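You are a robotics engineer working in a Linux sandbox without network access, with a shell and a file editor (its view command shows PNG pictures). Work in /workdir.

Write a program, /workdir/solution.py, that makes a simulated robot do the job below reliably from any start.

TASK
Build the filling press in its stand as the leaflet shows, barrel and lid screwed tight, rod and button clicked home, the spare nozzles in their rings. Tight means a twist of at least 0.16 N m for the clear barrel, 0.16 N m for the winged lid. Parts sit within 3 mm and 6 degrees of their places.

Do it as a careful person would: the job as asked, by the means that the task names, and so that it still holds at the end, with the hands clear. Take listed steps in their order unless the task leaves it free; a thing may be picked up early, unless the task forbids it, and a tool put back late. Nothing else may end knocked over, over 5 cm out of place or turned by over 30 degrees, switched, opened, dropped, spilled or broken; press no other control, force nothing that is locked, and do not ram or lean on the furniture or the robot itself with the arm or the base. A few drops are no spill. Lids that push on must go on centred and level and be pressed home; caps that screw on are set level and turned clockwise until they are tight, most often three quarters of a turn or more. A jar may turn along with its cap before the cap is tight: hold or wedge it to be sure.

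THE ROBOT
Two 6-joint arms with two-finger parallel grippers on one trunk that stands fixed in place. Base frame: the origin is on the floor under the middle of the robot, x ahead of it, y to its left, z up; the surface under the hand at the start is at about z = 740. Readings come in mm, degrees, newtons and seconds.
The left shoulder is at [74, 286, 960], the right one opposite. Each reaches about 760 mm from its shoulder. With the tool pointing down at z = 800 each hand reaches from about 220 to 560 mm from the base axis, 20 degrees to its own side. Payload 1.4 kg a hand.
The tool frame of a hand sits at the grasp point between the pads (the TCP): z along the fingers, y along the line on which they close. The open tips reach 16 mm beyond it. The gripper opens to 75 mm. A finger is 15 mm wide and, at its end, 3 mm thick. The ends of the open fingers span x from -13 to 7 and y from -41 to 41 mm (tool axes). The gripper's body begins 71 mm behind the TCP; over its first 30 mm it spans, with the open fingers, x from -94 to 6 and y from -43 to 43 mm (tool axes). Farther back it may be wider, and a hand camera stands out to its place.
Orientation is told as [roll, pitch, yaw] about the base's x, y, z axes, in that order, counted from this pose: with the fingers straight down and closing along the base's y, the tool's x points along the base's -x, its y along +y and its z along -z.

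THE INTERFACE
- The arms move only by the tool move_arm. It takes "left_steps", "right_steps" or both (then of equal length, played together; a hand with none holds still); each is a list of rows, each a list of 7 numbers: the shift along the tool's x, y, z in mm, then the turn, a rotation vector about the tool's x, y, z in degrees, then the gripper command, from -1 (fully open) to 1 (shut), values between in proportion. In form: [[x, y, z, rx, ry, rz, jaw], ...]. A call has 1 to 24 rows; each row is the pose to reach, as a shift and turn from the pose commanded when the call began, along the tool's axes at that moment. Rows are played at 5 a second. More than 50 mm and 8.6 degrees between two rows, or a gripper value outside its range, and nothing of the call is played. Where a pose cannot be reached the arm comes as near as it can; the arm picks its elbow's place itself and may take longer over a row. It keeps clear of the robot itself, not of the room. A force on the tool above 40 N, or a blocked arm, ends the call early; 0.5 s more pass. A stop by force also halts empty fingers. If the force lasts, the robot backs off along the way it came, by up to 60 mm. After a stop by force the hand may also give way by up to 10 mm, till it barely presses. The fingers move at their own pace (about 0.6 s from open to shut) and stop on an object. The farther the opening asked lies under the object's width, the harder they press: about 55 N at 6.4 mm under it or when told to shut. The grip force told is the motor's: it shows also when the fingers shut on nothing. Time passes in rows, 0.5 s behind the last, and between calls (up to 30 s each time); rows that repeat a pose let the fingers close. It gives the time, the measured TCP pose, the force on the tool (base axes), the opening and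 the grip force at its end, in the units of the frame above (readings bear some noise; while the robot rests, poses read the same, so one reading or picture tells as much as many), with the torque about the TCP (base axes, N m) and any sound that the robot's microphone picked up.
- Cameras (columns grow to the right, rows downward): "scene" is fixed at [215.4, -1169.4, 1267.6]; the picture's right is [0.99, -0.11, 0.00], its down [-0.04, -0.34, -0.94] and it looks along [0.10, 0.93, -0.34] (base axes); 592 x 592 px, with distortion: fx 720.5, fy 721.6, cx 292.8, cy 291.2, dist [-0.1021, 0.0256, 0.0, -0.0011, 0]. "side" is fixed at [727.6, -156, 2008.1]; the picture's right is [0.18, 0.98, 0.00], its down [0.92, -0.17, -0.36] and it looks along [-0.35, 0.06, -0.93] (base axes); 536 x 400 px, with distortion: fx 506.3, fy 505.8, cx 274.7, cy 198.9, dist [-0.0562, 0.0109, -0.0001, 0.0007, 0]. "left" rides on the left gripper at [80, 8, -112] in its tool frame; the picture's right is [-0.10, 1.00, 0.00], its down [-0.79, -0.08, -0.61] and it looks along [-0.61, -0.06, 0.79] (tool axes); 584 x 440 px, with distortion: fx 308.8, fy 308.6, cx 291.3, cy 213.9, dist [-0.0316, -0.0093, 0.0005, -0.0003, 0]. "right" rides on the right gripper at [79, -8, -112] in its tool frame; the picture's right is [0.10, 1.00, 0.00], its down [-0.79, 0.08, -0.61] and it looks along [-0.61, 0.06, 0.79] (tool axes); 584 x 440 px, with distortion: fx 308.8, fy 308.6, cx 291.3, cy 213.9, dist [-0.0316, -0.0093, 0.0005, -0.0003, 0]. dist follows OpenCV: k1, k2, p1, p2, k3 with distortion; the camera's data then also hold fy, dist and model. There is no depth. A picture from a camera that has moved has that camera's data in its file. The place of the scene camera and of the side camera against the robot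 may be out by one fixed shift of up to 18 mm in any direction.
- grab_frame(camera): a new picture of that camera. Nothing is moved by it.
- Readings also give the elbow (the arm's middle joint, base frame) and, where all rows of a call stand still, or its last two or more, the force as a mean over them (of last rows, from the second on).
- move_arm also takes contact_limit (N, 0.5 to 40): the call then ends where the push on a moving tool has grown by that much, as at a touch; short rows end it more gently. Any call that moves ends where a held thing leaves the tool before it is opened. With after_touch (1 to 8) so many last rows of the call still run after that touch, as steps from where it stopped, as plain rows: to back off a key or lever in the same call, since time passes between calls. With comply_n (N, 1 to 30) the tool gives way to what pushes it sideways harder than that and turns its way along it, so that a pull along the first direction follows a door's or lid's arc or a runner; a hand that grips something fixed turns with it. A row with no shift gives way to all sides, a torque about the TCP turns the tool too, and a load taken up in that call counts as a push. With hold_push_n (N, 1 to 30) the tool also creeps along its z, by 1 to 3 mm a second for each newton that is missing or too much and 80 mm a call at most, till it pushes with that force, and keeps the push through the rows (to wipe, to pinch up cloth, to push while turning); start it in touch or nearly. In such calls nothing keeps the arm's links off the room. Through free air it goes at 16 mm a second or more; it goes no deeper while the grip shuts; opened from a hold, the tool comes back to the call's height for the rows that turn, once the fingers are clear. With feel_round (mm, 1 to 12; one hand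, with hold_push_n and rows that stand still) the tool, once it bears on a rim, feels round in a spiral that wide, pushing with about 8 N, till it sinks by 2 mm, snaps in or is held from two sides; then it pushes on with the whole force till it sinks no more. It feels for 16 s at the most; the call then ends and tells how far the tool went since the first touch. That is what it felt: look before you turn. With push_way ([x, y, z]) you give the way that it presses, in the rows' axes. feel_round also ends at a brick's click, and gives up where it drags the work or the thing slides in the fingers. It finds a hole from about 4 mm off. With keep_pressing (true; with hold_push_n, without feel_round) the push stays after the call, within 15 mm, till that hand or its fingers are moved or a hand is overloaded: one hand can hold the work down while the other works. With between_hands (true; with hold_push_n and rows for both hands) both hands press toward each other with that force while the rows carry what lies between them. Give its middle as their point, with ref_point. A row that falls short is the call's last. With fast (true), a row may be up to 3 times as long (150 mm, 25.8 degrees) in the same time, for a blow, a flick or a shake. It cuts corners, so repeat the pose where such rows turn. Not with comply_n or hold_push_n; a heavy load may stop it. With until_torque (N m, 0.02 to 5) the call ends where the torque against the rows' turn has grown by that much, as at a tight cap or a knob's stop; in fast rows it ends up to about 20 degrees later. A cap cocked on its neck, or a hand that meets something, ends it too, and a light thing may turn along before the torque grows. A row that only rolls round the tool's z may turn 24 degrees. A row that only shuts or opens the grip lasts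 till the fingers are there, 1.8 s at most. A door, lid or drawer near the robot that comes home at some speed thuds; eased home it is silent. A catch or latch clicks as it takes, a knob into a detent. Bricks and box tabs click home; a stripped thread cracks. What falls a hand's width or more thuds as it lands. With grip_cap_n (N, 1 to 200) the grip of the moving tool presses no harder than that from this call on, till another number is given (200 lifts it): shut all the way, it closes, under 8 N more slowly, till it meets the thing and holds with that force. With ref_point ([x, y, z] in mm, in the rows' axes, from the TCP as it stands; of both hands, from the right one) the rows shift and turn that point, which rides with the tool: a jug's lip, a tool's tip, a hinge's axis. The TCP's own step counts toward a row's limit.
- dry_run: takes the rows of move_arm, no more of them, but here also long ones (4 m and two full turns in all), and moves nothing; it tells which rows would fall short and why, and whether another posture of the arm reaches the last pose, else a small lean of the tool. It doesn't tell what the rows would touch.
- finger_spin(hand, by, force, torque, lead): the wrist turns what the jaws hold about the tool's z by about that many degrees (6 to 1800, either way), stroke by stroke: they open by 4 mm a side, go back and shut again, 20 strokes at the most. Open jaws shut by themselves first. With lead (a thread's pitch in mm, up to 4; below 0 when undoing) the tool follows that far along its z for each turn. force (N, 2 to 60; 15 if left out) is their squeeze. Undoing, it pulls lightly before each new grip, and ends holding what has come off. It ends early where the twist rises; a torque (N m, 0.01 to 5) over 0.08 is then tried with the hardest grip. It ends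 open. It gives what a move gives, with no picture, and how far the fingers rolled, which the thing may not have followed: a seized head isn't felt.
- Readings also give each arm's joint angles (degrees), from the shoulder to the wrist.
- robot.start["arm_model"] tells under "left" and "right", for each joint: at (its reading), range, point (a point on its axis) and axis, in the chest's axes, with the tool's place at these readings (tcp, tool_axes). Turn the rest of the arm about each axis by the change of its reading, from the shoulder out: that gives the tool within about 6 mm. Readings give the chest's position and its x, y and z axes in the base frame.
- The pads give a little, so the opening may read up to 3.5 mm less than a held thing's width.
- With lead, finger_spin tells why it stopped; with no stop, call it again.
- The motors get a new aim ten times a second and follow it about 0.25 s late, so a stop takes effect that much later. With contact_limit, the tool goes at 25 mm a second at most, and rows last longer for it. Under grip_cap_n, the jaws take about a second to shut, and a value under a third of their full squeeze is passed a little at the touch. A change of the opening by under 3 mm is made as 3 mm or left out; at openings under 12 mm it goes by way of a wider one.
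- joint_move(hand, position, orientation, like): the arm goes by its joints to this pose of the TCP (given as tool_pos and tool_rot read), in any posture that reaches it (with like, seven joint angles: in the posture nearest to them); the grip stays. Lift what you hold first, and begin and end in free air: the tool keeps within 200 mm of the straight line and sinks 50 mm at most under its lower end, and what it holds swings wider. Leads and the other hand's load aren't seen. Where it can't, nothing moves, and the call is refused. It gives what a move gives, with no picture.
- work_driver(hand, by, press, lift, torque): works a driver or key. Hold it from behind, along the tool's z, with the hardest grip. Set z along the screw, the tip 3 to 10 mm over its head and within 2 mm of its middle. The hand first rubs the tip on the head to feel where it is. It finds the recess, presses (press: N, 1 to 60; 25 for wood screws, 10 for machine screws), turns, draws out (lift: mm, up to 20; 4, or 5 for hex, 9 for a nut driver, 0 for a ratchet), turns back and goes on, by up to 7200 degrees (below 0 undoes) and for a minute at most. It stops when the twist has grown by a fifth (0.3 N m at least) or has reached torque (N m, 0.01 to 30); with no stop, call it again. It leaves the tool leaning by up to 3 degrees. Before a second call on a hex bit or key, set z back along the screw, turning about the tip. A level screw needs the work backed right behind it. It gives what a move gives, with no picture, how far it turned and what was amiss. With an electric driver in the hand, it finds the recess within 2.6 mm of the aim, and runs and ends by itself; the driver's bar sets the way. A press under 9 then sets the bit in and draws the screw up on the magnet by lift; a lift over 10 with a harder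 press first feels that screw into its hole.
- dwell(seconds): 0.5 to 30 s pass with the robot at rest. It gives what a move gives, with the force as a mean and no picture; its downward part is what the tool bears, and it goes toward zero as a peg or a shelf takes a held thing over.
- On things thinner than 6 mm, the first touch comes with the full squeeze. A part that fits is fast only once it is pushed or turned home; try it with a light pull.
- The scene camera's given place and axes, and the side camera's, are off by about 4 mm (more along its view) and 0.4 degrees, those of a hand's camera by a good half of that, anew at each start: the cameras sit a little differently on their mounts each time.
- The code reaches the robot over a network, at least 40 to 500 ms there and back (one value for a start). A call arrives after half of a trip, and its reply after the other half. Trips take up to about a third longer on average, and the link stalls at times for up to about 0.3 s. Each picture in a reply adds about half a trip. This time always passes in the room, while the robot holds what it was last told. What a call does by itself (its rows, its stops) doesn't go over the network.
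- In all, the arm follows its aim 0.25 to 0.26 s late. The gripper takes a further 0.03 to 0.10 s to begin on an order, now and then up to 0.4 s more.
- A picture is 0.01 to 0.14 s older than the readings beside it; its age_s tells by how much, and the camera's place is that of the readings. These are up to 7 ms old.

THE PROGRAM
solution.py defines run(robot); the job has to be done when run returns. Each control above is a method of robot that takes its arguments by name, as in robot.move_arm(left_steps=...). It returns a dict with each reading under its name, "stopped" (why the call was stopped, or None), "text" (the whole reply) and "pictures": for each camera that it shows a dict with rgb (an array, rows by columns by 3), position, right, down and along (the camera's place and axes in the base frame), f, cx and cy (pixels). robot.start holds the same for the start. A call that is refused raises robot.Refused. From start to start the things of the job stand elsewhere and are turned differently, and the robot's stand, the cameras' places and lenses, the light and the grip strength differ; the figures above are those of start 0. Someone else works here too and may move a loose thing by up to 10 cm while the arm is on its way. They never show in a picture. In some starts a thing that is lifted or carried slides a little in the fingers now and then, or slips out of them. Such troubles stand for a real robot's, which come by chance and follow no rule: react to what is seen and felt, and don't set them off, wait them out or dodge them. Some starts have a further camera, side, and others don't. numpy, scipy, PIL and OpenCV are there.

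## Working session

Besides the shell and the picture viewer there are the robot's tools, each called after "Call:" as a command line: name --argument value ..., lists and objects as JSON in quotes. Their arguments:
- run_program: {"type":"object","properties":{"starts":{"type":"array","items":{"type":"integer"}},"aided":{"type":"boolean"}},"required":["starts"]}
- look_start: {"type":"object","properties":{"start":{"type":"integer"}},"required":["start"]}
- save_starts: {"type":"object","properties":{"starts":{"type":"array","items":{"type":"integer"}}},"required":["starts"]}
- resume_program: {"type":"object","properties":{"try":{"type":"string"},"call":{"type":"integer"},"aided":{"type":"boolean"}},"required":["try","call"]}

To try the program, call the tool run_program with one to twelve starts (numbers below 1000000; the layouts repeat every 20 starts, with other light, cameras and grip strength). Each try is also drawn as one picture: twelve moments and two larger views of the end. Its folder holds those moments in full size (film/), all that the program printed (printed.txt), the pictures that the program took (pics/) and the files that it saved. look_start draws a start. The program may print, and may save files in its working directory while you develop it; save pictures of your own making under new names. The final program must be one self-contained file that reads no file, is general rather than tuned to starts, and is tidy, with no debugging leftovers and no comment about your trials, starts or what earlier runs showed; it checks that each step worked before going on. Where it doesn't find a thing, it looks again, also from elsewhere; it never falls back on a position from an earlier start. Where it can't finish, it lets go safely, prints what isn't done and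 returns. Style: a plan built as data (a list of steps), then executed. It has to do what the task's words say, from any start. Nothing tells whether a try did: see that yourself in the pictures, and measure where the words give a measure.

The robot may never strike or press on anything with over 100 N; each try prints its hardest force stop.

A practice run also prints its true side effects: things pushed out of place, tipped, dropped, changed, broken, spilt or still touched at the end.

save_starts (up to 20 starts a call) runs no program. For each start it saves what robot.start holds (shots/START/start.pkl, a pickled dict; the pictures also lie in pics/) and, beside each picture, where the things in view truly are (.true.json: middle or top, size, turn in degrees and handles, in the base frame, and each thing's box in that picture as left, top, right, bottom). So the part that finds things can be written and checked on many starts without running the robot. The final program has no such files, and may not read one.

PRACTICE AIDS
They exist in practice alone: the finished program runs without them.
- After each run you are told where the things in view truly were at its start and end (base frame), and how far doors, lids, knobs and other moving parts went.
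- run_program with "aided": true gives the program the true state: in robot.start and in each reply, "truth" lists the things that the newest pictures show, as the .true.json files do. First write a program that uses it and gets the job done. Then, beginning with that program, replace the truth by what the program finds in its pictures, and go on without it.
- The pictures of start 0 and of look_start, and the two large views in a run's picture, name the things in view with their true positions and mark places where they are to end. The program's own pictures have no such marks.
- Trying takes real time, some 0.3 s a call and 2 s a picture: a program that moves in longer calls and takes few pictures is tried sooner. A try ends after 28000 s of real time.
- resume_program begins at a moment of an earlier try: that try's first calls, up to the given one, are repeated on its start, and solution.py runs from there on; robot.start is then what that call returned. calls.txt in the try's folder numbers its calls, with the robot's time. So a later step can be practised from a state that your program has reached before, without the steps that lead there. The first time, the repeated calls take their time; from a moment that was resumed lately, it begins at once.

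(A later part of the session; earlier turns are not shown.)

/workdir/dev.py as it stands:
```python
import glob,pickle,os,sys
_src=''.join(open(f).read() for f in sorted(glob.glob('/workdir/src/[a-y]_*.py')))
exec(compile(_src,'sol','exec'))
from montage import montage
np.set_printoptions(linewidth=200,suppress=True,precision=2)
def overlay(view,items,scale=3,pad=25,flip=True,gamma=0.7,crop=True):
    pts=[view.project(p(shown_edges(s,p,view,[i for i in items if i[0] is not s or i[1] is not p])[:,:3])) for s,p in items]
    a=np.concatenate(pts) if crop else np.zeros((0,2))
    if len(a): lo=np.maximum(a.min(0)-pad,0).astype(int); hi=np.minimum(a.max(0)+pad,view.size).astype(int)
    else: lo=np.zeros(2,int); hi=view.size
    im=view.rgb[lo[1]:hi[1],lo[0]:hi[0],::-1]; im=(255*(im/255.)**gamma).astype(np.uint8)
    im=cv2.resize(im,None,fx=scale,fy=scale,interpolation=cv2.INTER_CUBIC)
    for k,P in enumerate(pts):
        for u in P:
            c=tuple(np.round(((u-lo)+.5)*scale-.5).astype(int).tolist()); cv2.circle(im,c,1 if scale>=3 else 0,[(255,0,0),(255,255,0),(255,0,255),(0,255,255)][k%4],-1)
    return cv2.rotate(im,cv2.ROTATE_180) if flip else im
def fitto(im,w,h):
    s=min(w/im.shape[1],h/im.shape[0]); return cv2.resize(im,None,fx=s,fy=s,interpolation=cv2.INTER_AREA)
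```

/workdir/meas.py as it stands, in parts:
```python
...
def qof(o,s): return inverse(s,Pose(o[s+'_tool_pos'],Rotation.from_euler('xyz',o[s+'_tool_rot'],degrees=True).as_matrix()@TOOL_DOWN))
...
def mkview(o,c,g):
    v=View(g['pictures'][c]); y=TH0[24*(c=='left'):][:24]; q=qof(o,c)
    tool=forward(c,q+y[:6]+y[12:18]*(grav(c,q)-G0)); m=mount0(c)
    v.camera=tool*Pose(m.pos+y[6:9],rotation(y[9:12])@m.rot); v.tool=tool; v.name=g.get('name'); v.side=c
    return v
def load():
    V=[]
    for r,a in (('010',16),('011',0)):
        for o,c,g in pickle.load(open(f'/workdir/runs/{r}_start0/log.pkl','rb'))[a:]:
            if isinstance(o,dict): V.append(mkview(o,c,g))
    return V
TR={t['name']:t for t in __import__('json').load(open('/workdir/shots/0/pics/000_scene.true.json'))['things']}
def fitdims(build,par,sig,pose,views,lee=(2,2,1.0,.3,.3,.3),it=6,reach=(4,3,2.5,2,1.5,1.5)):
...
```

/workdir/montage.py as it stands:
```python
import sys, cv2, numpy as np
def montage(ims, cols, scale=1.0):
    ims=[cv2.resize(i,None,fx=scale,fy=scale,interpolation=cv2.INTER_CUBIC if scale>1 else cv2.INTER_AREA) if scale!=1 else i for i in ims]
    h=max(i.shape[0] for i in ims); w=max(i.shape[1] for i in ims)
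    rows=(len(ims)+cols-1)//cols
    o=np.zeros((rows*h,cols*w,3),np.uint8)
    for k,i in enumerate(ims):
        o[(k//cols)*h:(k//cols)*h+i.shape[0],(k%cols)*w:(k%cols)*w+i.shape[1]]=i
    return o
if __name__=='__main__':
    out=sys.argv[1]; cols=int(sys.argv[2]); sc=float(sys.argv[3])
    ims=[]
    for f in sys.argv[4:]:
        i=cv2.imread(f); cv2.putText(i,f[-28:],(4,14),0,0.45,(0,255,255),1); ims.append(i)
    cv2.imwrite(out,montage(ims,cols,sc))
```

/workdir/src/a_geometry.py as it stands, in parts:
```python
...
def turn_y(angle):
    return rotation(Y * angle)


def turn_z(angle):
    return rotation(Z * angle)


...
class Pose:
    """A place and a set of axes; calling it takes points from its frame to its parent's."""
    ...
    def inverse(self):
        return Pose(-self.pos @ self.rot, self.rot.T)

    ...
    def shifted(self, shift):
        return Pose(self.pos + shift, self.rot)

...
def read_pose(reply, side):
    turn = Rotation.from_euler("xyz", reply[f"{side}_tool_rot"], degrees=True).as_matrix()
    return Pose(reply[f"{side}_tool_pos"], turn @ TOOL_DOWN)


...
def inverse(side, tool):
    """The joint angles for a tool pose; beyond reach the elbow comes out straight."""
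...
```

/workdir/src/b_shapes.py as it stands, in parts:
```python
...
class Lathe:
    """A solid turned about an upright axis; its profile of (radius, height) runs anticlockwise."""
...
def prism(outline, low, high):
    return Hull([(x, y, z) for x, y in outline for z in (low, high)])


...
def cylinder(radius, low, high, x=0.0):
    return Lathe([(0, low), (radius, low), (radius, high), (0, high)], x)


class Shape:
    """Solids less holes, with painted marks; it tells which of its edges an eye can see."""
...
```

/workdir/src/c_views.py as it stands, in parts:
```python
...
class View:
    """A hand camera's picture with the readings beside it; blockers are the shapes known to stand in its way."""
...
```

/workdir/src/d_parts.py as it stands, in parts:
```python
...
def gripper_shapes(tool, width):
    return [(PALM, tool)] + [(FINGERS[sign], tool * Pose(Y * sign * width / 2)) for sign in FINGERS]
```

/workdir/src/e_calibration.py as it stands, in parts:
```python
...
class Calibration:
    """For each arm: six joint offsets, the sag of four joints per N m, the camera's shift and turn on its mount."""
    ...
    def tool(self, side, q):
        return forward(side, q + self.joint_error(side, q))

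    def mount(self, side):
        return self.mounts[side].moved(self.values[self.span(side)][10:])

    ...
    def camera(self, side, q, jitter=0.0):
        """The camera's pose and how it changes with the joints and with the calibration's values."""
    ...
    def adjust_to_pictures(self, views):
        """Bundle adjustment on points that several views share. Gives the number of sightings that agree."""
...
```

Call:
run_program --starts '[0,1,2,3,4,5,6,7,8,9]' --aided true

```text
start 0: the program ran to its end; ended at 75 s after 76 calls; force stops 0; side effects: none; picture: runs/012_start0/film.png
truly, at the start (base frame, mm): press stand middle [446.0, -48.0, 765.0], turned 84.0 degrees; nozzle ring middle [353.0, -226.0, 747.0], turned -128.0 degrees; pink nozzle middle [250.0, 192.0, 759.0], turned -4.0 degrees; yellow nozzle middle [358.0, 189.0, 759.0], turned 24.0 degrees; green nozzle middle [426.0, 105.0, 759.0], turned -93.0 degrees; piston middle [510.0, -185.0, 751.0], turned -85.0 degrees; clear barrel middle [517.0, -280.0, 760.0], turned -174.0 degrees; plunger rod middle [227.0, -50.0, 798.0], turned -103.0 degrees; winged lid middle [230.0, -279.0, 751.0], turned 124.0 degrees; thumb button middle [329.0, -7.0, 752.0], turned 128.0 degrees; drying block middle [242.0, 14.0, 756.0], turned -103.0 degrees; green felt pen middle [347.0, 364.0, 758.0], turned -90.0 degrees; leaflet middle [689.0, 11.0, 873.0], turned -76.0 degrees; pen rest middle [347.0, 359.0, 749.0], turned -90.0 degrees; thumb nut middle [422.0, 370.0, 747.0], turned -90.0 degrees; crank handle middle [247.0, 410.0, 756.0], turned -90.0 degrees
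truly, at the end (base frame, mm): press stand middle [446.0, -48.0, 765.0], turned 84.0 degrees; nozzle ring middle [353.0, -226.0, 747.0], turned -128.0 degrees; pink nozzle middle [250.0, 192.0, 759.0], turned -4.0 degrees; yellow nozzle middle [358.0, 189.0, 759.0], turned 24.0 degrees; green nozzle middle [426.0, 105.0, 759.0], turned -93.0 degrees; piston middle [510.0, -185.0, 751.0], turned -85.0 degrees; clear barrel middle [517.0, -280.0, 760.0], turned -174.0 degrees; plunger rod middle [227.0, -50.0, 798.0], turned -103.0 degrees; winged lid middle [230.0, -279.0, 751.0], turned 124.0 degrees; thumb button middle [329.0, -7.0, 752.0], turned 128.0 degrees; green felt pen middle [347.0, 364.0, 758.0], turned -90.0 degrees; crank handle middle [247.0, 410.0, 756.0], turned -90.0 degrees; pen rest middle [347.0, 359.0, 749.0], turned -90.0 degrees; rubber chuck middle [247.0, 475.0, 750.0], turned -90.0 degrees; small wheel middle [327.0, 475.0, 754.0], turned -90.0 degrees; thumb nut middle [422.0, 370.0, 747.0], turned -90.0 degrees

start 1: the program ran to its end; ended at 69 s after 76 calls; force stops 0; side effects: none; picture: runs/012_start1/film.png
truly, at the start (base frame, mm): press stand middle [489.0, 44.0, 765.0], turned 75.0 degrees; nozzle ring middle [265.0, -79.0, 747.0], turned -45.0 degrees; pink nozzle middle [379.0, 206.0, 759.0], turned 13.0 degrees; yellow nozzle middle [351.0, -82.0, 759.0], turned 92.0 degrees; green nozzle middle [368.0, 17.0, 759.0], turned -1.0 degrees; piston middle [378.0, 103.0, 751.0], turned -94.0 degrees; clear barrel middle [504.0, -146.0, 760.0], turned -110.0 degrees; plunger rod middle [242.0, 30.0, 798.0], turned -88.0 degrees; winged lid middle [364.0, -193.0, 751.0], turned -114.0 degrees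; thumb button middle [524.0, 228.0, 752.0], turned 157.0 degrees; drying block middle [240.0, 96.0, 756.0], turned -88.0 degrees; green felt pen middle [347.0, 414.0, 758.0], turned -90.0 degrees; pen rest middle [347.0, 409.0, 749.0], turned -90.0 degrees; thumb nut middle [422.0, 420.0, 747.0], turned -90.0 degrees; purple pen holder middle [490.0, 415.0, 782.0], turned -90.0 degrees; crank handle middle [247.0, 460.0, 756.0], turned -90.0 degrees
truly, at the end (base frame, mm): press stand middle [489.0, 44.0, 765.0], turned 75.0 degrees; nozzle ring middle [265.0, -79.0, 747.0], turned -45.0 degrees; pink nozzle middle [379.0, 206.0, 759.0], turned 13.0 degrees; yellow nozzle middle [351.0, -82.0, 759.0], turned 92.0 degrees; green nozzle middle [368.0, 17.0, 759.0], turned -1.0 degrees; piston middle [378.0, 103.0, 751.0], turned -94.0 degrees; clear barrel middle [504.0, -146.0, 760.0], turned -110.0 degrees; plunger rod middle [242.0, 30.0, 798.0], turned -88.0 degrees; winged lid middle [364.0, -193.0, 751.0], turned -114.0 degrees; thumb button middle [524.0, 228.0, 752.0], turned 157.0 degrees; green felt pen middle [347.0, 414.0, 758.0], turned -90.0 degrees; crank handle middle [247.0, 460.0, 756.0], turned -90.0 degrees; pen rest middle [347.0, 409.0, 749.0], turned -90.0 degrees; thumb nut middle [422.0, 420.0, 747.0], turned -90.0 degrees; purple pen holder middle [490.0, 415.0, 782.0], turned -90.0 degrees; small wheel middle [327.0, 525.0, 754.0], turned -90.0 degrees

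start 2: the program ran to its end; ended at 76 s after 76 calls; force stops 0; side effects: none; picture: runs/012_start2/film.png
truly, at the start (base frame, mm): press stand middle [477.0, -115.0, 765.0], turned -90.0 degrees; nozzle ring middle [382.0, -239.0, 747.0], turned 82.0 degrees; pink nozzle middle [347.0, 40.0, 759.0], turned 14.0 degrees; yellow nozzle middle [215.0, 86.0, 750.0], turned 124.0 degrees; green nozzle middle [347.0, 175.0, 759.0], turned -47.0 degrees; piston middle [437.0, 70.0, 751.0], turned -75.0 degrees; clear barrel middle [357.0, -118.0, 760.0], turned 148.0 degrees; plunger rod middle [279.0, -31.0, 798.0], turned -84.0 degrees; winged lid middle [233.0, -320.0, 751.0], turned -61.0 degrees; thumb button middle [577.0, -86.0, 752.0], turned -132.0 degrees; drying block middle [273.0, 35.0, 756.0], turned -84.0 degrees; green felt pen middle [347.0, 314.0, 758.0], turned -90.0 degrees; pen rest middle [347.0, 309.0, 749.0], turned -90.0 degrees; crank handle middle [247.0, 360.0, 756.0], turned -90.0 degrees; thumb nut middle [422.0, 320.0, 747.0], turned -90.0 degrees; purple pen holder middle [490.0, 315.0, 782.0], turned -90.0 degrees
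truly, at the end (base frame, mm): press stand middle [477.0, -115.0, 765.0], turned -90.0 degrees; nozzle ring middle [382.0, -239.0, 747.0], turned 82.0 degrees; pink nozzle middle [347.0, 40.0, 759.0], turned 14.0 degrees; yellow nozzle middle [215.0, 86.0, 750.0], turned 124.0 degrees; green nozzle middle [347.0, 175.0, 759.0], turned -47.0 degrees; piston middle [437.0, 70.0, 751.0], turned -75.0 degrees; clear barrel middle [357.0, -118.0, 760.0], turned 148.0 degrees; plunger rod middle [279.0, -31.0, 798.0], turned -84.0 degrees; winged lid middle [233.0, -320.0, 751.0], turned -61.0 degrees; thumb button middle [577.0, -86.0, 752.0], turned -132.0 degrees; crank handle middle [247.0, 360.0, 756.0], turned -90.0 degrees; rubber chuck middle [247.0, 425.0, 750.0], turned -90.0 degrees; small wheel middle [327.0, 425.0, 754.0], turned -90.0 degrees; green felt pen middle [347.0, 314.0, 758.0], turned -90.0 degrees; pen rest middle [347.0, 309.0, 749.0], turned -90.0 degrees; thumb nut middle [422.0, 320.0, 747.0], turned -90.0 degrees

start 3: the program ran to its end; ended at 84 s after 76 calls; force stops 0; side effects: none; picture: runs/012_start3/film.png
truly, at the start (base frame, mm): press stand middle [516.0, 73.0, 765.0], turned -107.0 degrees; nozzle ring middle [451.0, -144.0, 747.0], turned -158.0 degrees; pink nozzle middle [272.0, -19.0, 759.0], turned -70.0 degrees; yellow nozzle middle [347.0, 10.0, 759.0], turned -174.0 degrees; green nozzle middle [298.0, -84.0, 759.0], turned -71.0 degrees; piston middle [479.0, -266.0, 751.0], turned -138.0 degrees; clear barrel middle [618.0, -199.0, 760.0], turned -172.0 degrees; plunger rod middle [337.0, 81.0, 798.0], turned -77.0 degrees; winged lid middle [312.0, -178.0, 751.0], turned 71.0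 degrees; thumb button middle [455.0, 234.0, 752.0], turned -120.0 degrees; crank handle middle [297.0, 460.0, 756.0], turned -90.0 degrees; rubber chuck middle [297.0, 525.0, 750.0], turned -90.0 degrees; green felt pen middle [397.0, 414.0, 758.0], turned -90.0 degrees; pen rest middle [397.0, 409.0, 749.0], turned -90.0 degrees; small wheel middle [377.0, 525.0, 754.0], turned -90.0 degrees; thumb nut middle [472.0, 420.0, 747.0], turned -90.0 degrees
truly, at the end (base frame, mm): press stand middle [516.0, 73.0, 765.0], turned -107.0 degrees; nozzle ring middle [451.0, -144.0, 747.0], turned -158.0 degrees; pink nozzle middle [272.0, -19.0, 759.0], turned -70.0 degrees; yellow nozzle middle [347.0, 10.0, 759.0], turned -174.0 degrees; green nozzle middle [298.0, -84.0, 759.0], turned -71.0 degrees; piston middle [479.0, -266.0, 751.0], turned -138.0 degrees; clear barrel middle [618.0, -199.0, 760.0], turned -172.0 degrees; plunger rod middle [337.0, 81.0, 798.0], turned -77.0 degrees; winged lid middle [312.0, -178.0, 751.0], turned 71.0 degrees; thumb button middle [455.0, 234.0, 752.0], turned -120.0 degrees; crank handle middle [297.0, 460.0, 756.0], turned -90.0 degrees; green felt pen middle [397.0, 414.0, 758.0], turned -90.0 degrees; pen rest middle [397.0, 409.0, 749.0], turned -90.0 degrees; rubber chuck middle [297.0, 525.0, 750.0], turned -90.0 degrees; small wheel middle [377.0, 525.0, 754.0], turned -90.0 degrees; thumb nut middle [472.0, 420.0, 747.0], turned -90.0 degrees

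start 4: the program ran to its end; ended at 76 s after 76 calls; force stops 0; side effects: none; picture: runs/012_start4/film.png
truly, at the start (base frame, mm): press stand middle [667.0, 38.0, 765.0], turned -95.0 degrees; nozzle ring middle [768.0, -90.0, 747.0], turned 1.0 degrees; pink nozzle middle [521.0, 156.0, 759.0], turned -27.0 degrees; yellow nozzle middle [387.0, 374.0, 759.0], turned 121.0 degrees; green nozzle middle [401.0, -45.0, 759.0], turned -145.0 degrees; piston middle [583.0, 167.0, 751.0], turned -17.0 degrees; clear barrel middle [552.0, -180.0, 760.0], turned 178.0 degrees; plunger rod middle [406.0, 92.0, 798.0], turned -103.0 degrees; winged lid middle [545.0, 68.0, 751.0], turned 1.0 degrees; thumb button middle [429.0, -120.0, 752.0], turned -150.0 degrees; drying block middle [421.0, 156.0, 756.0], turned -103.0 degrees; green felt pen middle [497.0, 464.0, 758.0], turned -90.0 degrees; pen rest middle [497.0, 459.0, 749.0], turned -90.0 degrees; crank handle middle [397.0, 510.0, 756.0], turned -90.0 degrees
truly, at the end (base frame, mm): press stand middle [667.0, 38.0, 765.0], turned -95.0 degrees; nozzle ring middle [768.0, -90.0, 747.0], turned 1.0 degrees; pink nozzle middle [521.0, 156.0, 759.0], turned -27.0 degrees; yellow nozzle middle [387.0, 374.0, 759.0], turned 121.0 degrees; green nozzle middle [401.0, -45.0, 759.0], turned -145.0 degrees; piston middle [583.0, 167.0, 751.0], turned -17.0 degrees; clear barrel middle [552.0, -180.0, 760.0], turned 178.0 degrees; plunger rod middle [406.0, 92.0, 798.0], turned -103.0 degrees; winged lid middle [545.0, 68.0, 751.0], turned 1.0 degrees; thumb button middle [429.0, -120.0, 752.0], turned -150.0 degrees; crank handle middle [397.0, 510.0, 756.0], turned -90.0 degrees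; green felt pen middle [497.0, 464.0, 758.0], turned -90.0 degrees; rubber chuck middle [397.0, 575.0, 750.0], turned -90.0 degrees; pen rest middle [497.0, 459.0, 749.0], turned -90.0 degrees; drying block middle [421.0, 156.0, 756.0], turned -103.0 degrees; small wheel middle [477.0, 575.0, 754.0], turned -90.0 degrees

start 5: the program ran to its end; ended at 80 s after 76 calls; force stops 0; side effects: none; picture: runs/012_start5/film.png
truly, at the start (base frame, mm): press stand middle [577.0, -15.0, 765.0], turned -90.0 degrees; nozzle ring middle [472.0, 74.0, 747.0], turned 149.0 degrees; pink nozzle middle [608.0, 182.0, 759.0], turned 43.0 degrees; yellow nozzle middle [517.0, 266.0, 759.0], turned 42.0 degrees; green nozzle middle [313.0, 134.0, 759.0], turned 20.0 degrees; piston middle [502.0, -185.0, 751.0], turned 2.0 degrees; clear barrel middle [363.0, 4.0, 760.0], turned -10.0 degrees; plunger rod middle [393.0, 89.0, 798.0], turned -82.0 degrees; winged lid middle [385.0, -105.0, 751.0], turned -174.0 degrees; thumb button middle [673.0, -97.0, 752.0], turned -4.0 degrees; drying block middle [383.0, 154.0, 756.0], turned -82.0 degrees; green felt pen middle [447.0, 414.0, 758.0], turned -90.0 degrees; crank handle middle [347.0, 460.0, 756.0], turned -90.0 degrees; pen rest middle [447.0, 409.0, 749.0], turned -90.0 degrees; thumb nut middle [522.0, 420.0, 747.0], turned -90.0 degrees; rubber chuck middle [347.0, 525.0, 750.0], turned -90.0 degrees
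truly, at the end (base frame, mm): press stand middle [577.0, -15.0, 765.0], turned -90.0 degrees; nozzle ring middle [472.0, 74.0, 747.0], turned 149.0 degrees; pink nozzle middle [608.0, 182.0, 759.0], turned 43.0 degrees; yellow nozzle middle [517.0, 266.0, 759.0], turned 42.0 degrees; green nozzle middle [313.0, 134.0, 759.0], turned 20.0 degrees; piston middle [502.0, -185.0, 751.0], turned 2.0 degrees; clear barrel middle [363.0, 4.0, 760.0], turned -10.0 degrees; plunger rod middle [393.0, 89.0, 798.0], turned -82.0 degrees; winged lid middle [385.0, -105.0, 751.0], turned -174.0 degrees; thumb button middle [673.0, -97.0, 752.0], turned -4.0 degrees; crank handle middle [347.0, 460.0, 756.0], turned -90.0 degrees; green felt pen middle [447.0, 414.0, 758.0], turned -90.0 degrees; rubber chuck middle [347.0, 525.0, 750.0], turned -90.0 degrees; pen rest middle [447.0, 409.0, 749.0], turned -90.0 degrees; small wheel middle [427.0, 525.0, 754.0], turned -90.0 degrees; thumb nut middle [522.0, 420.0, 747.0], turned -90.0 degrees

start 6: the program ran to its end; ended at 81 s after 76 calls; force stops 0; side effects: none; picture: runs/012_start6/film.png
truly, at the start (base frame, mm): press stand middle [531.0, 63.0, 765.0], turned -77.0 degrees; nozzle ring middle [416.0, 78.0, 747.0], turned -99.0 degrees; pink nozzle middle [412.0, -10.0, 759.0], turned 67.0 degrees; yellow nozzle middle [444.0, 228.0, 759.0], turned -115.0 degrees; green nozzle middle [390.0, 371.0, 759.0], turned -22.0 degrees; piston middle [642.0, 162.0, 751.0], turned 14.0 degrees; clear barrel middle [573.0, -102.0, 760.0], turned -17.0 degrees; plunger rod middle [383.0, 146.0, 798.0], turned -88.0 degrees; winged lid middle [393.0, -119.0, 751.0], turned -8.0 degrees; thumb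 button middle [453.0, 405.0, 752.0], turned 167.0 degrees; drying block middle [381.0, 212.0, 756.0], turned -88.0 degrees; green felt pen middle [447.0, 514.0, 758.0], turned -90.0 degrees; pen rest middle [447.0, 509.0, 749.0], turned -90.0 degrees; crank handle middle [347.0, 560.0, 756.0], turned -90.0 degrees; thumb nut middle [522.0, 520.0, 747.0], turned -90.0 degrees; purple pen holder middle [590.0, 515.0, 782.0], turned -90.0 degrees
truly, at the end (base frame, mm): press stand middle [531.0, 63.0, 765.0], turned -77.0 degrees; nozzle ring middle [416.0, 78.0, 747.0], turned -99.0 degrees; pink nozzle middle [412.0, -10.0, 759.0], turned 67.0 degrees; yellow nozzle middle [444.0, 228.0, 759.0], turned -115.0 degrees; green nozzle middle [390.0, 371.0, 759.0], turned -22.0 degrees; piston middle [642.0, 162.0, 751.0], turned 14.0 degrees; clear barrel middle [573.0, -102.0, 760.0], turned -17.0 degrees; plunger rod middle [383.0, 146.0, 798.0], turned -88.0 degrees; winged lid middle [393.0, -119.0, 751.0], turned -8.0 degrees; thumb button middle [453.0, 405.0, 752.0], turned 167.0 degrees; drying block middle [381.0, 212.0, 756.0], turned -88.0 degrees; crank handle middle [347.0, 560.0, 756.0], turned -90.0 degrees; green felt pen middle [447.0, 514.0, 758.0], turned -90.0 degrees; pen rest middle [447.0, 509.0, 749.0], turned -90.0 degrees; rubber chuck middle [347.0, 625.0, 750.0], turned -90.0 degrees; thumb nut middle [522.0, 520.0, 747.0], turned -90.0 degrees

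start 7: the program ran to its end; ended at 73 s after 76 calls; force stops 0; side effects: none; picture: runs/012_start7/film.png
truly, at the start (base frame, mm): press stand middle [540.0, -41.0, 765.0], turned 82.0 degrees; nozzle ring middle [530.0, 126.0, 747.0], turned -179.0 degrees; pink nozzle middle [500.0, 228.0, 759.0], turned -43.0 degrees; yellow nozzle middle [251.0, -53.0, 759.0], turned 158.0 degrees; green nozzle middle [421.0, 137.0, 759.0], turned 19.0 degrees; piston middle [431.0, -222.0, 751.0], turned 18.0 degrees; clear barrel middle [306.0, -106.0, 761.0], turned -174.0 degrees; plunger rod middle [315.0, -29.0, 798.0], turned -96.0 degrees; winged lid middle [511.0, -209.0, 751.0], turned -91.0 degrees; thumb button middle [425.0, -17.0, 752.0], turned 64.0 degrees; drying block middle [321.0, 37.0, 756.0], turned -96.0 degrees; green felt pen middle [397.0, 364.0, 758.0], turned -90.0 degrees; pen rest middle [397.0, 359.0, 749.0], turned -90.0 degrees; crank handle middle [297.0, 410.0, 756.0], turned -90.0 degrees; thumb nut middle [472.0, 370.0, 747.0], turned -90.0 degrees; purple pen holder middle [540.0, 365.0, 782.0], turned -90.0 degrees
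truly, at the end (base frame, mm): press stand middle [540.0, -41.0, 765.0], turned 82.0 degrees; nozzle ring middle [530.0, 126.0, 747.0], turned -179.0 degrees; pink nozzle middle [500.0, 228.0, 759.0], turned -43.0 degrees; yellow nozzle middle [251.0, -53.0, 759.0], turned 158.0 degrees; green nozzle middle [421.0, 137.0, 759.0], turned 19.0 degrees; piston middle [431.0, -222.0, 751.0], turned 18.0 degrees; clear barrel middle [306.0, -106.0, 761.0], turned -174.0 degrees; plunger rod middle [315.0, -29.0, 798.0], turned -96.0 degrees; winged lid middle [511.0, -209.0, 751.0], turned -91.0 degrees; thumb button middle [425.0, -17.0, 752.0], turned 64.0 degrees; crank handle middle [297.0, 410.0, 756.0], turned -90.0 degrees; green felt pen middle [397.0, 364.0, 758.0], turned -90.0 degrees; rubber chuck middle [297.0, 475.0, 750.0], turned -90.0 degrees; pen rest middle [397.0, 359.0, 749.0], turned -90.0 degrees; small wheel middle [377.0, 475.0, 754.0], turned -90.0 degrees; thumb nut middle [472.0, 370.0, 747.0], turned -90.0 degrees

start 8: the program ran to its end; ended at 83 s after 76 calls; force stops 0; side effects: none; picture: runs/012_start8/film.png
truly, at the start (base frame, mm): press stand middle [367.0, -160.0, 765.0], turned -75.0 degrees; nozzle ring middle [639.0, 85.0, 747.0], turned 171.0 degrees; pink nozzle middle [368.0, 298.0, 759.0], turned -5.0 degrees; yellow nozzle middle [448.0, 177.0, 750.0], turned 14.0 degrees; green nozzle middle [421.0, 236.0, 759.0], turned 173.0 degrees; piston middle [363.0, 77.0, 751.0], turned 99.0 degrees; clear barrel middle [607.0, -92.0, 760.0], turned -165.0 degrees; plunger rod middle [430.0, 4.0, 798.0], turned -95.0 degrees; winged lid middle [560.0, -185.0, 751.0], turned -41.0 degrees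; thumb button middle [552.0, 292.0, 752.0], turned -96.0 degrees; drying block middle [436.0, 70.0, 756.0], turned -95.0 degrees; green felt pen middle [447.0, 464.0, 758.0], turned -90.0 degrees; pen rest middle [447.0, 459.0, 749.0], turned -90.0 degrees; crank handle middle [347.0, 510.0, 756.0], turned -90.0 degrees
truly, at the end (base frame, mm): press stand middle [367.0, -160.0, 765.0], turned -75.0 degrees; nozzle ring middle [639.0, 85.0, 747.0], turned 171.0 degrees; pink nozzle middle [368.0, 298.0, 759.0], turned -5.0 degrees; yellow nozzle middle [448.0, 177.0, 750.0], turned 14.0 degrees; green nozzle middle [421.0, 236.0, 759.0], turned 173.0 degrees; piston middle [363.0, 77.0, 751.0], turned 99.0 degrees; clear barrel middle [607.0, -92.0, 760.0], turned -165.0 degrees; plunger rod middle [430.0, 4.0, 798.0], turned -95.0 degrees; winged lid middle [560.0, -185.0, 751.0], turned -41.0 degrees; thumb button middle [552.0, 292.0, 752.0], turned -96.0 degrees; crank handle middle [347.0, 510.0, 756.0], turned -90.0 degrees; green felt pen middle [447.0, 464.0, 758.0], turned -90.0 degrees; pen rest middle [447.0, 459.0, 749.0], turned -90.0 degrees; thumb nut middle [522.0, 470.0, 747.0], turned -90.0 degrees; purple pen holder middle [590.0, 465.0, 782.0], turned -90.0 degrees; drying block middle [436.0, 70.0, 756.0], turned -95.0 degrees

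start 9: the program ran to its end; ended at 71 s after 76 calls; force stops 0; side effects: none; picture: runs/012_start9/film.png
truly, at the start (base frame, mm): press stand middle [495.0, 94.0, 765.0], turned -84.0 degrees; nozzle ring middle [427.0, 377.0, 747.0], turned -95.0 degrees; pink nozzle middle [204.0, 29.0, 759.0], turned -59.0 degrees; yellow nozzle middle [439.0, 251.0, 759.0], turned 65.0 degrees; green nozzle middle [218.0, 189.0, 759.0], turned 84.0 degrees; piston middle [226.0, 126.0, 751.0], turned -153.0 degrees; clear barrel middle [532.0, -97.0, 760.0], turned 5.0 degrees; plunger rod middle [300.0, 151.0, 798.0], turned -88.0 degrees; winged lid middle [371.0, -129.0, 751.0], turned 65.0 degrees; thumb button middle [373.0, 21.0, 752.0], turned 73.0 degrees; drying block middle [297.0, 217.0, 756.0], turned -88.0 degrees; green felt pen middle [347.0, 514.0, 758.0], turned -90.0 degrees
truly, at the end (base frame, mm): press stand middle [495.0, 94.0, 765.0], turned -84.0 degrees; nozzle ring middle [427.0, 377.0, 747.0], turned -95.0 degrees; pink nozzle middle [204.0, 29.0, 759.0], turned -59.0 degrees; yellow nozzle middle [439.0, 251.0, 759.0], turned 65.0 degrees; green nozzle middle [218.0, 189.0, 759.0], turned 84.0 degrees; piston middle [226.0, 126.0, 751.0], turned -153.0 degrees; clear barrel middle [532.0, -97.0, 760.0], turned 5.0 degrees; plunger rod middle [300.0, 151.0, 798.0], turned -88.0 degrees; winged lid middle [371.0, -129.0, 751.0], turned 65.0 degrees; thumb button middle [373.0, 21.0, 752.0], turned 73.0 degrees; green felt pen middle [347.0, 514.0, 758.0], turned -90.0 degrees; pen rest middle [347.0, 509.0, 749.0], turned -90.0 degrees; drying block middle [297.0, 217.0, 756.0], turned -88.0 degrees; crank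 handle middle [247.0, 560.0, 756.0], turned -90.0 degrees; thumb nut middle [422.0, 520.0, 747.0], turned -90.0 degrees; purple pen holder middle [490.0, 515.0, 782.0], turned -90.0 degrees
```

```bash
cd /workdir; cat runs/012_start*/printed.txt | head; cat > surv.py <<'E'
from dev import *
import json,time
def truth_of(start,log):
    T={}
    for t in start['truth']: T[t['name']]=t
    for *_,g in log:
        for t in g.get('truth',[]): T[t['name']]=t
    return T
def loadsurvey(d,adjust=True):
    start,log=pickle.load(open(d+'/log.pkl','rb')); cal=Calibration(start); V=[]
    for s,aim,o1,o,g in log:
        q=inverse(s,read_pose(o,s)); V.append(View(g['pictures'][s],s,q,cal.camera(s,q)[0],gripper_shapes(cal.tool(s,q),o[s+'_grip_width'])))
    n=0
    if adjust:
        if os.path.exists(d+'/cal.pkl'):
            cal.values,cal.information,cams,n=pickle.load(open(d+'/cal.pkl','rb')); cal.prior=cal.values
            for v,c in zip(V,cams): v.camera=Pose(*c)
        else:
            n=cal.adjust_to_pictures(V); pickle.dump((cal.values,cal.information,[(v.camera.pos,v.camera.rot) for v in V],n),open(d+'/cal.pkl','wb'))
        for v in V: v.blockers=gripper_shapes(v.camera*cal.mount(v.side).inverse,75)
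    return cal,V,truth_of(start,log),n
E
cat > t5.py <<'E'
from surv import *
for s in range(10):
    t=time.time(); cal,V,T,n=loadsurvey(f'runs/012_start{s}')
    print(s,n,'%.0fs'%(time.time()-t)); print(cal.values.reshape(2,-1))
    if s==0: print(np.sqrt(np.diag(np.linalg.inv(cal.information))).reshape(2,-1))
cv2.imwrite('v/a.png',montage([cv2.rotate(v.rgb[:,:,::-1],cv2.ROTATE_180) for v in V],6,.55))
E
python3 t5.py
```

```text
0 2149 3s
[[ 0.48  0.71 -0.59 -0.7   0.32 -3.02  0.04 -0.01  0.29  0.43 -3.19  1.56  5.47 -0.02 -0.28 -0.02]
 [ 0.2   0.87 -1.06  0.35  0.75 -4.48  0.04 -0.    0.53  1.16  2.13 -0.17  0.1   0.27 -0.04 -0.03]]
[[0.14 0.24 0.63 0.29 0.08 0.25 0.02 0.12 0.16 0.32 0.5  0.65 0.68 0.06 0.07 0.24]
 [0.13 0.28 0.65 0.32 0.08 0.26 0.02 0.13 0.19 0.35 0.53 0.68 0.83 0.07 0.08 0.24]]
1 2467 4s
[[-0.17 -0.17  0.54 -0.41 -1.37  4.16  0.04  0.04  0.45  1.17 -0.44 -0.13  2.88 -0.04 -0.01 -0.03]
 [-0.75 -0.18  0.52 -0.65 -1.71 -1.07  0.06  0.06  0.13  0.47  0.41 -0.66 -2.57 -0.14 -0.36  0.01]]
2 2806 4s
[[-0.78  0.48  0.2  -1.35 -0.53 -1.9   0.05  0.    0.44  0.96 -2.99  0.28  1.32 -0.14 -0.11  0.  ]
 [-0.2   0.34  0.41 -3.23 -2.78 -2.3   0.04  0.04  0.38  0.87  0.78  1.75 -2.02 -0.02 -0.02 -0.06]]
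3 2016 3s
[[ 0.61  0.47 -0.55 -1.23  2.01  3.22  0.05  0.05  0.43  1.11  3.05  0.46  0.43  0.01  0.03 -0.03]
 [ 0.32 -0.    0.35 -2.25  0.31 -1.35  0.05  0.06  0.31  0.61 -2.27  0.41  3.99 -0.11 -0.11 -0.02]]
4 1696 3s
[[-0.55  0.37 -0.09  3.5  -0.08 -0.66  0.04  0.08  0.25  0.34  2.97  1.38 -0.84  0.22  0.03 -0.02]
 [ 0.48  0.54 -0.45  2.89 -0.33 -2.91  0.04 -0.01  0.58  1.05 -3.08  1.2   4.31 -0.09  0.26 -0.04]]
5 2396 3s
[[ 0.28  1.27 -0.58  1.67  3.48 -1.66  0.04  0.01  0.43  0.61  3.79 -1.46 -0.08 -0.11 -0.03  0.05]
 [ 1.23  0.82 -0.59 -0.71  0.75 -0.53  0.03  0.1   0.43  0.64  1.49  1.81  0.82  0.17 -0.09 -0.04]]
6 2182 3s
[[-1.33 -0.38  0.33  2.28 -1.56 -2.49  0.06  0.06  0.39  0.4  -0.94 -0.56  2.09  0.05 -0.14  0.03]
 [ 0.45 -0.61  0.57 -0.19 -2.14  1.45  0.06  0.01  0.39  0.93 -1.32  0.49  1.84  0.05 -0.15  0.  ]]
7 2477 3s
[[ 0.65  0.26 -0.33 -2.21 -0.36 -1.24  0.04  0.01  0.39  1.1   3.05  0.18 -1.88 -0.01 -0.14  0.01]
 [-0.99 -0.02 -0.08 -0.83 -0.92  0.18  0.06  0.01  0.5   0.76  3.48  0.27 -2.69 -0.21 -0.3  -0.01]]
8 1511 3s
[[-0.28  0.23 -0.25  1.4   0.22  1.31  0.07  0.02  0.51  0.87  1.77 -0.23  0.38  0.14  0.19 -0.  ]
 [ 0.5   0.4  -0.21  1.2   0.53 -1.75  0.03  0.01  0.57  1.3   0.27  3.44 -1.66  0.26 -0.07 -0.09]]
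9 1347 3s
[[ 1.2   0.16 -0.36  1.73 -0.4  -1.3   0.04 -0.01  0.49  0.79 -0.46  0.3   0.47  0.33 -0.22  0.  ]
 [-0.4   0.12  0.19  3.94  2.65  2.69  0.06  0.01  0.53  0.69  1.04 -0.26  3.36  0.25 -0.56  0.02]]
```

View /workdir/v/a.png

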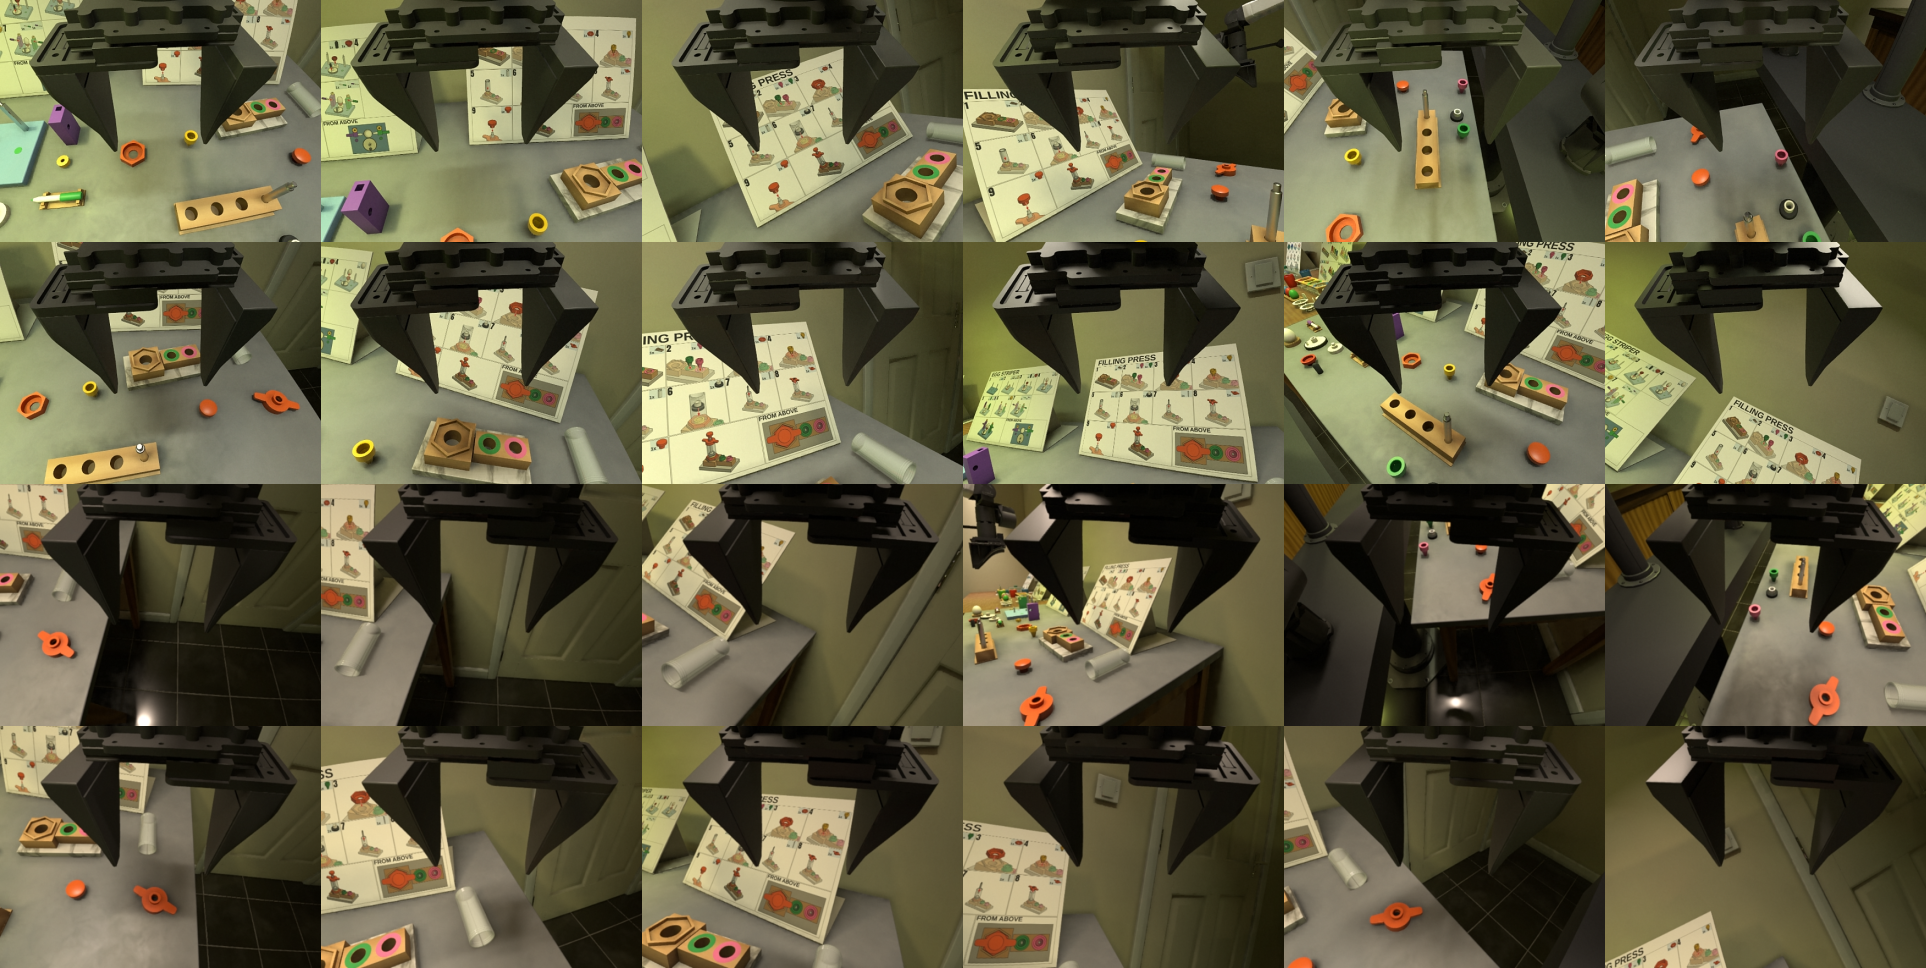

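```bash
cd /workdir; python3 - <<'E'
s=open('meas.py').read()
s=s.replace("v=View(g['pictures'][c]); y=","v=View(g['pictures'][c],c,qof(o,c),None,[]); y=").replace("v.tool=tool; v.name","v.blockers=gripper_shapes(tool,75); v.tool=tool; v.name")
open('meas.py','w').write(s)
E
cat > t5.py <<'E'
from meas import *
V=load()
def lid(r,t,rb,h,rh,wl,ww,wt):
    wing=[(s*(wl-ww+ww*np.cos(a)),ww*np.sin(a)) for s in (-1,1) for a in np.linspace(-np.pi/2,np.pi/2,25)]
    return Shape([Lathe([(21,0),(r,0),(r,t),(rb,t),(rb,h),(rh,h),(rh,12),(21,12)]),prism([(-wl+ww,-ww),(-wl+ww,ww),(-22,ww),(-22,-ww)],t-wt,t),prism([(wl-ww,-ww),(wl-ww,ww),(22,ww),(22,-ww)],t-wt,t),cylinder(ww,t-wt,t,wl-ww),cylinder(ww,t-wt,t,ww-wl)])
def button(r,s,rs,e,h,rt): return Shape([Lathe([(0,0),(rs,0),(rs,s),(r,s),(r,e),(rt,h-1),(0,h)])])
def barrel(r,ri,h): return Shape([Lathe([(ri,-h),(r,-h),(r,h),(ri,h)])],clear=True)
def rod(r,rt,s,h): return Shape([Lathe([(0,30),(r,30),(r,s),(rt,s),(rt,h),(0,h)])])
ims=[]
for name,b,par,fix in (('winged lid',lid,dict(r=24.5,t=15,rb=11,h=23,rh=6.5,wl=46,ww=8,wt=5),['h']),('thumb button',button,dict(r=17,s=12,rs=8,e=21,h=25,rt=10),['r','h']),('clear barrel',barrel,dict(r=20,ri=17.5,h=50),['h']),('plunger rod',rod,dict(r=6,rt=4,s=98,h=108),['h'])):
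    vs=[v for v in V if v.name==name]; t=TR[name]
    if name=='thumb button': vs=vs[:-2]+[v for v in V if v.name=='nozzle ring'][-1:]
    P=Pose(np.array([*t['centre'][:2],740])+[2,-3,-4.5],turn_z(t['yaw'])); print(name)
    if 'barrel' in name: P=Pose(P.pos+Z*19,turn_z(t['yaw'])@turn_y(90))
    if 'rod' in name: P=P.shifted(Z*4)
    sh,ps=fitdims(b,par,{k:.001 for k in fix},P,vs,lee=(2,2,2,.5,.5,1.5),it=6,reach=(5,4,3,2,1.5))
    ims+=[fitto(overlay(v,[(sh,p)],scale=5,pad=10),400,400) for v,p in list(zip(vs,ps))[-4:]]
cv2.imwrite('v/a.png',montage(ims,4))
E
time python3 t5.py
```

```text
winged lid
r=24.80±0.11 t=15.02±0.07 rb=11.09±0.05 h=23.00±0.00 rh=6.79±0.06 wl=46.45±0.20 ww=7.88±0.05 wt=5.50±0.22
match [0.84 0.84 0.89 0.9  0.08 0.87 0.86]
dpos [[-0.2 -0.6  0.9 -0.6  3.9 -0.8 -0.1]
 [ 0.1  1.  -1.4  0.7  0.6  0.2 -1.3]
 [ 0.1  0.2  0.6  1.8  2.3  2.   1.4]] rrrrrrr
thumb button
r=17.00±0.00 s=10.24±0.32 rs=8.10±0.27 e=19.38±0.31 h=25.00±0.00 rt=8.69±1.06
match [0.89 0.94 0.93 0.91 0.99 0.91 0.9 ]
dpos [[-2.1 -1.9 -0.2 -0.  -0.5  0.3  1.9]
 [-0.4  0.1 -0.5  1.7  0.5  1.3  1.3]
 [ 0.6  1.2  1.   1.7  1.4  0.9  5.1]] rrrrrrr
clear barrel
r=20.45±0.03 ri=18.61±0.04 h=50.00±0.00
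match [0.76 0.83 0.8  0.81 0.78 0.78 0.74]
dpos [[-2.7 -1.7 -1.  -1.6 -1.3 -0.3 -1.3]
 [-1.8 -1.9  0.4 -2.   0.  -0.7 -1.9]
 [-2.8 -2.6 -2.2 -2.3 -2.2 -1.7 -2.2]] rrrrrrr
plunger rod
r=5.94±0.04 rt=3.85±0.05 s=97.96±0.14 h=108.00±0.00
match [0.89 0.92 0.83 0.88 0.88 0.89 0.93]
dpos [[-2.4 -1.3  0.7 -0.6 -2.  -0.6 -2.1]
 [-0.5 -0.4  0.9  1.9  1.5  1.4  0.4]
 [-0.5 -0.3 -0.7  0.2 -0.3 -0.   1.2]] rrrrrrr
real	0m8.561s
user	0m8.287s
sys	0m0.424s
```

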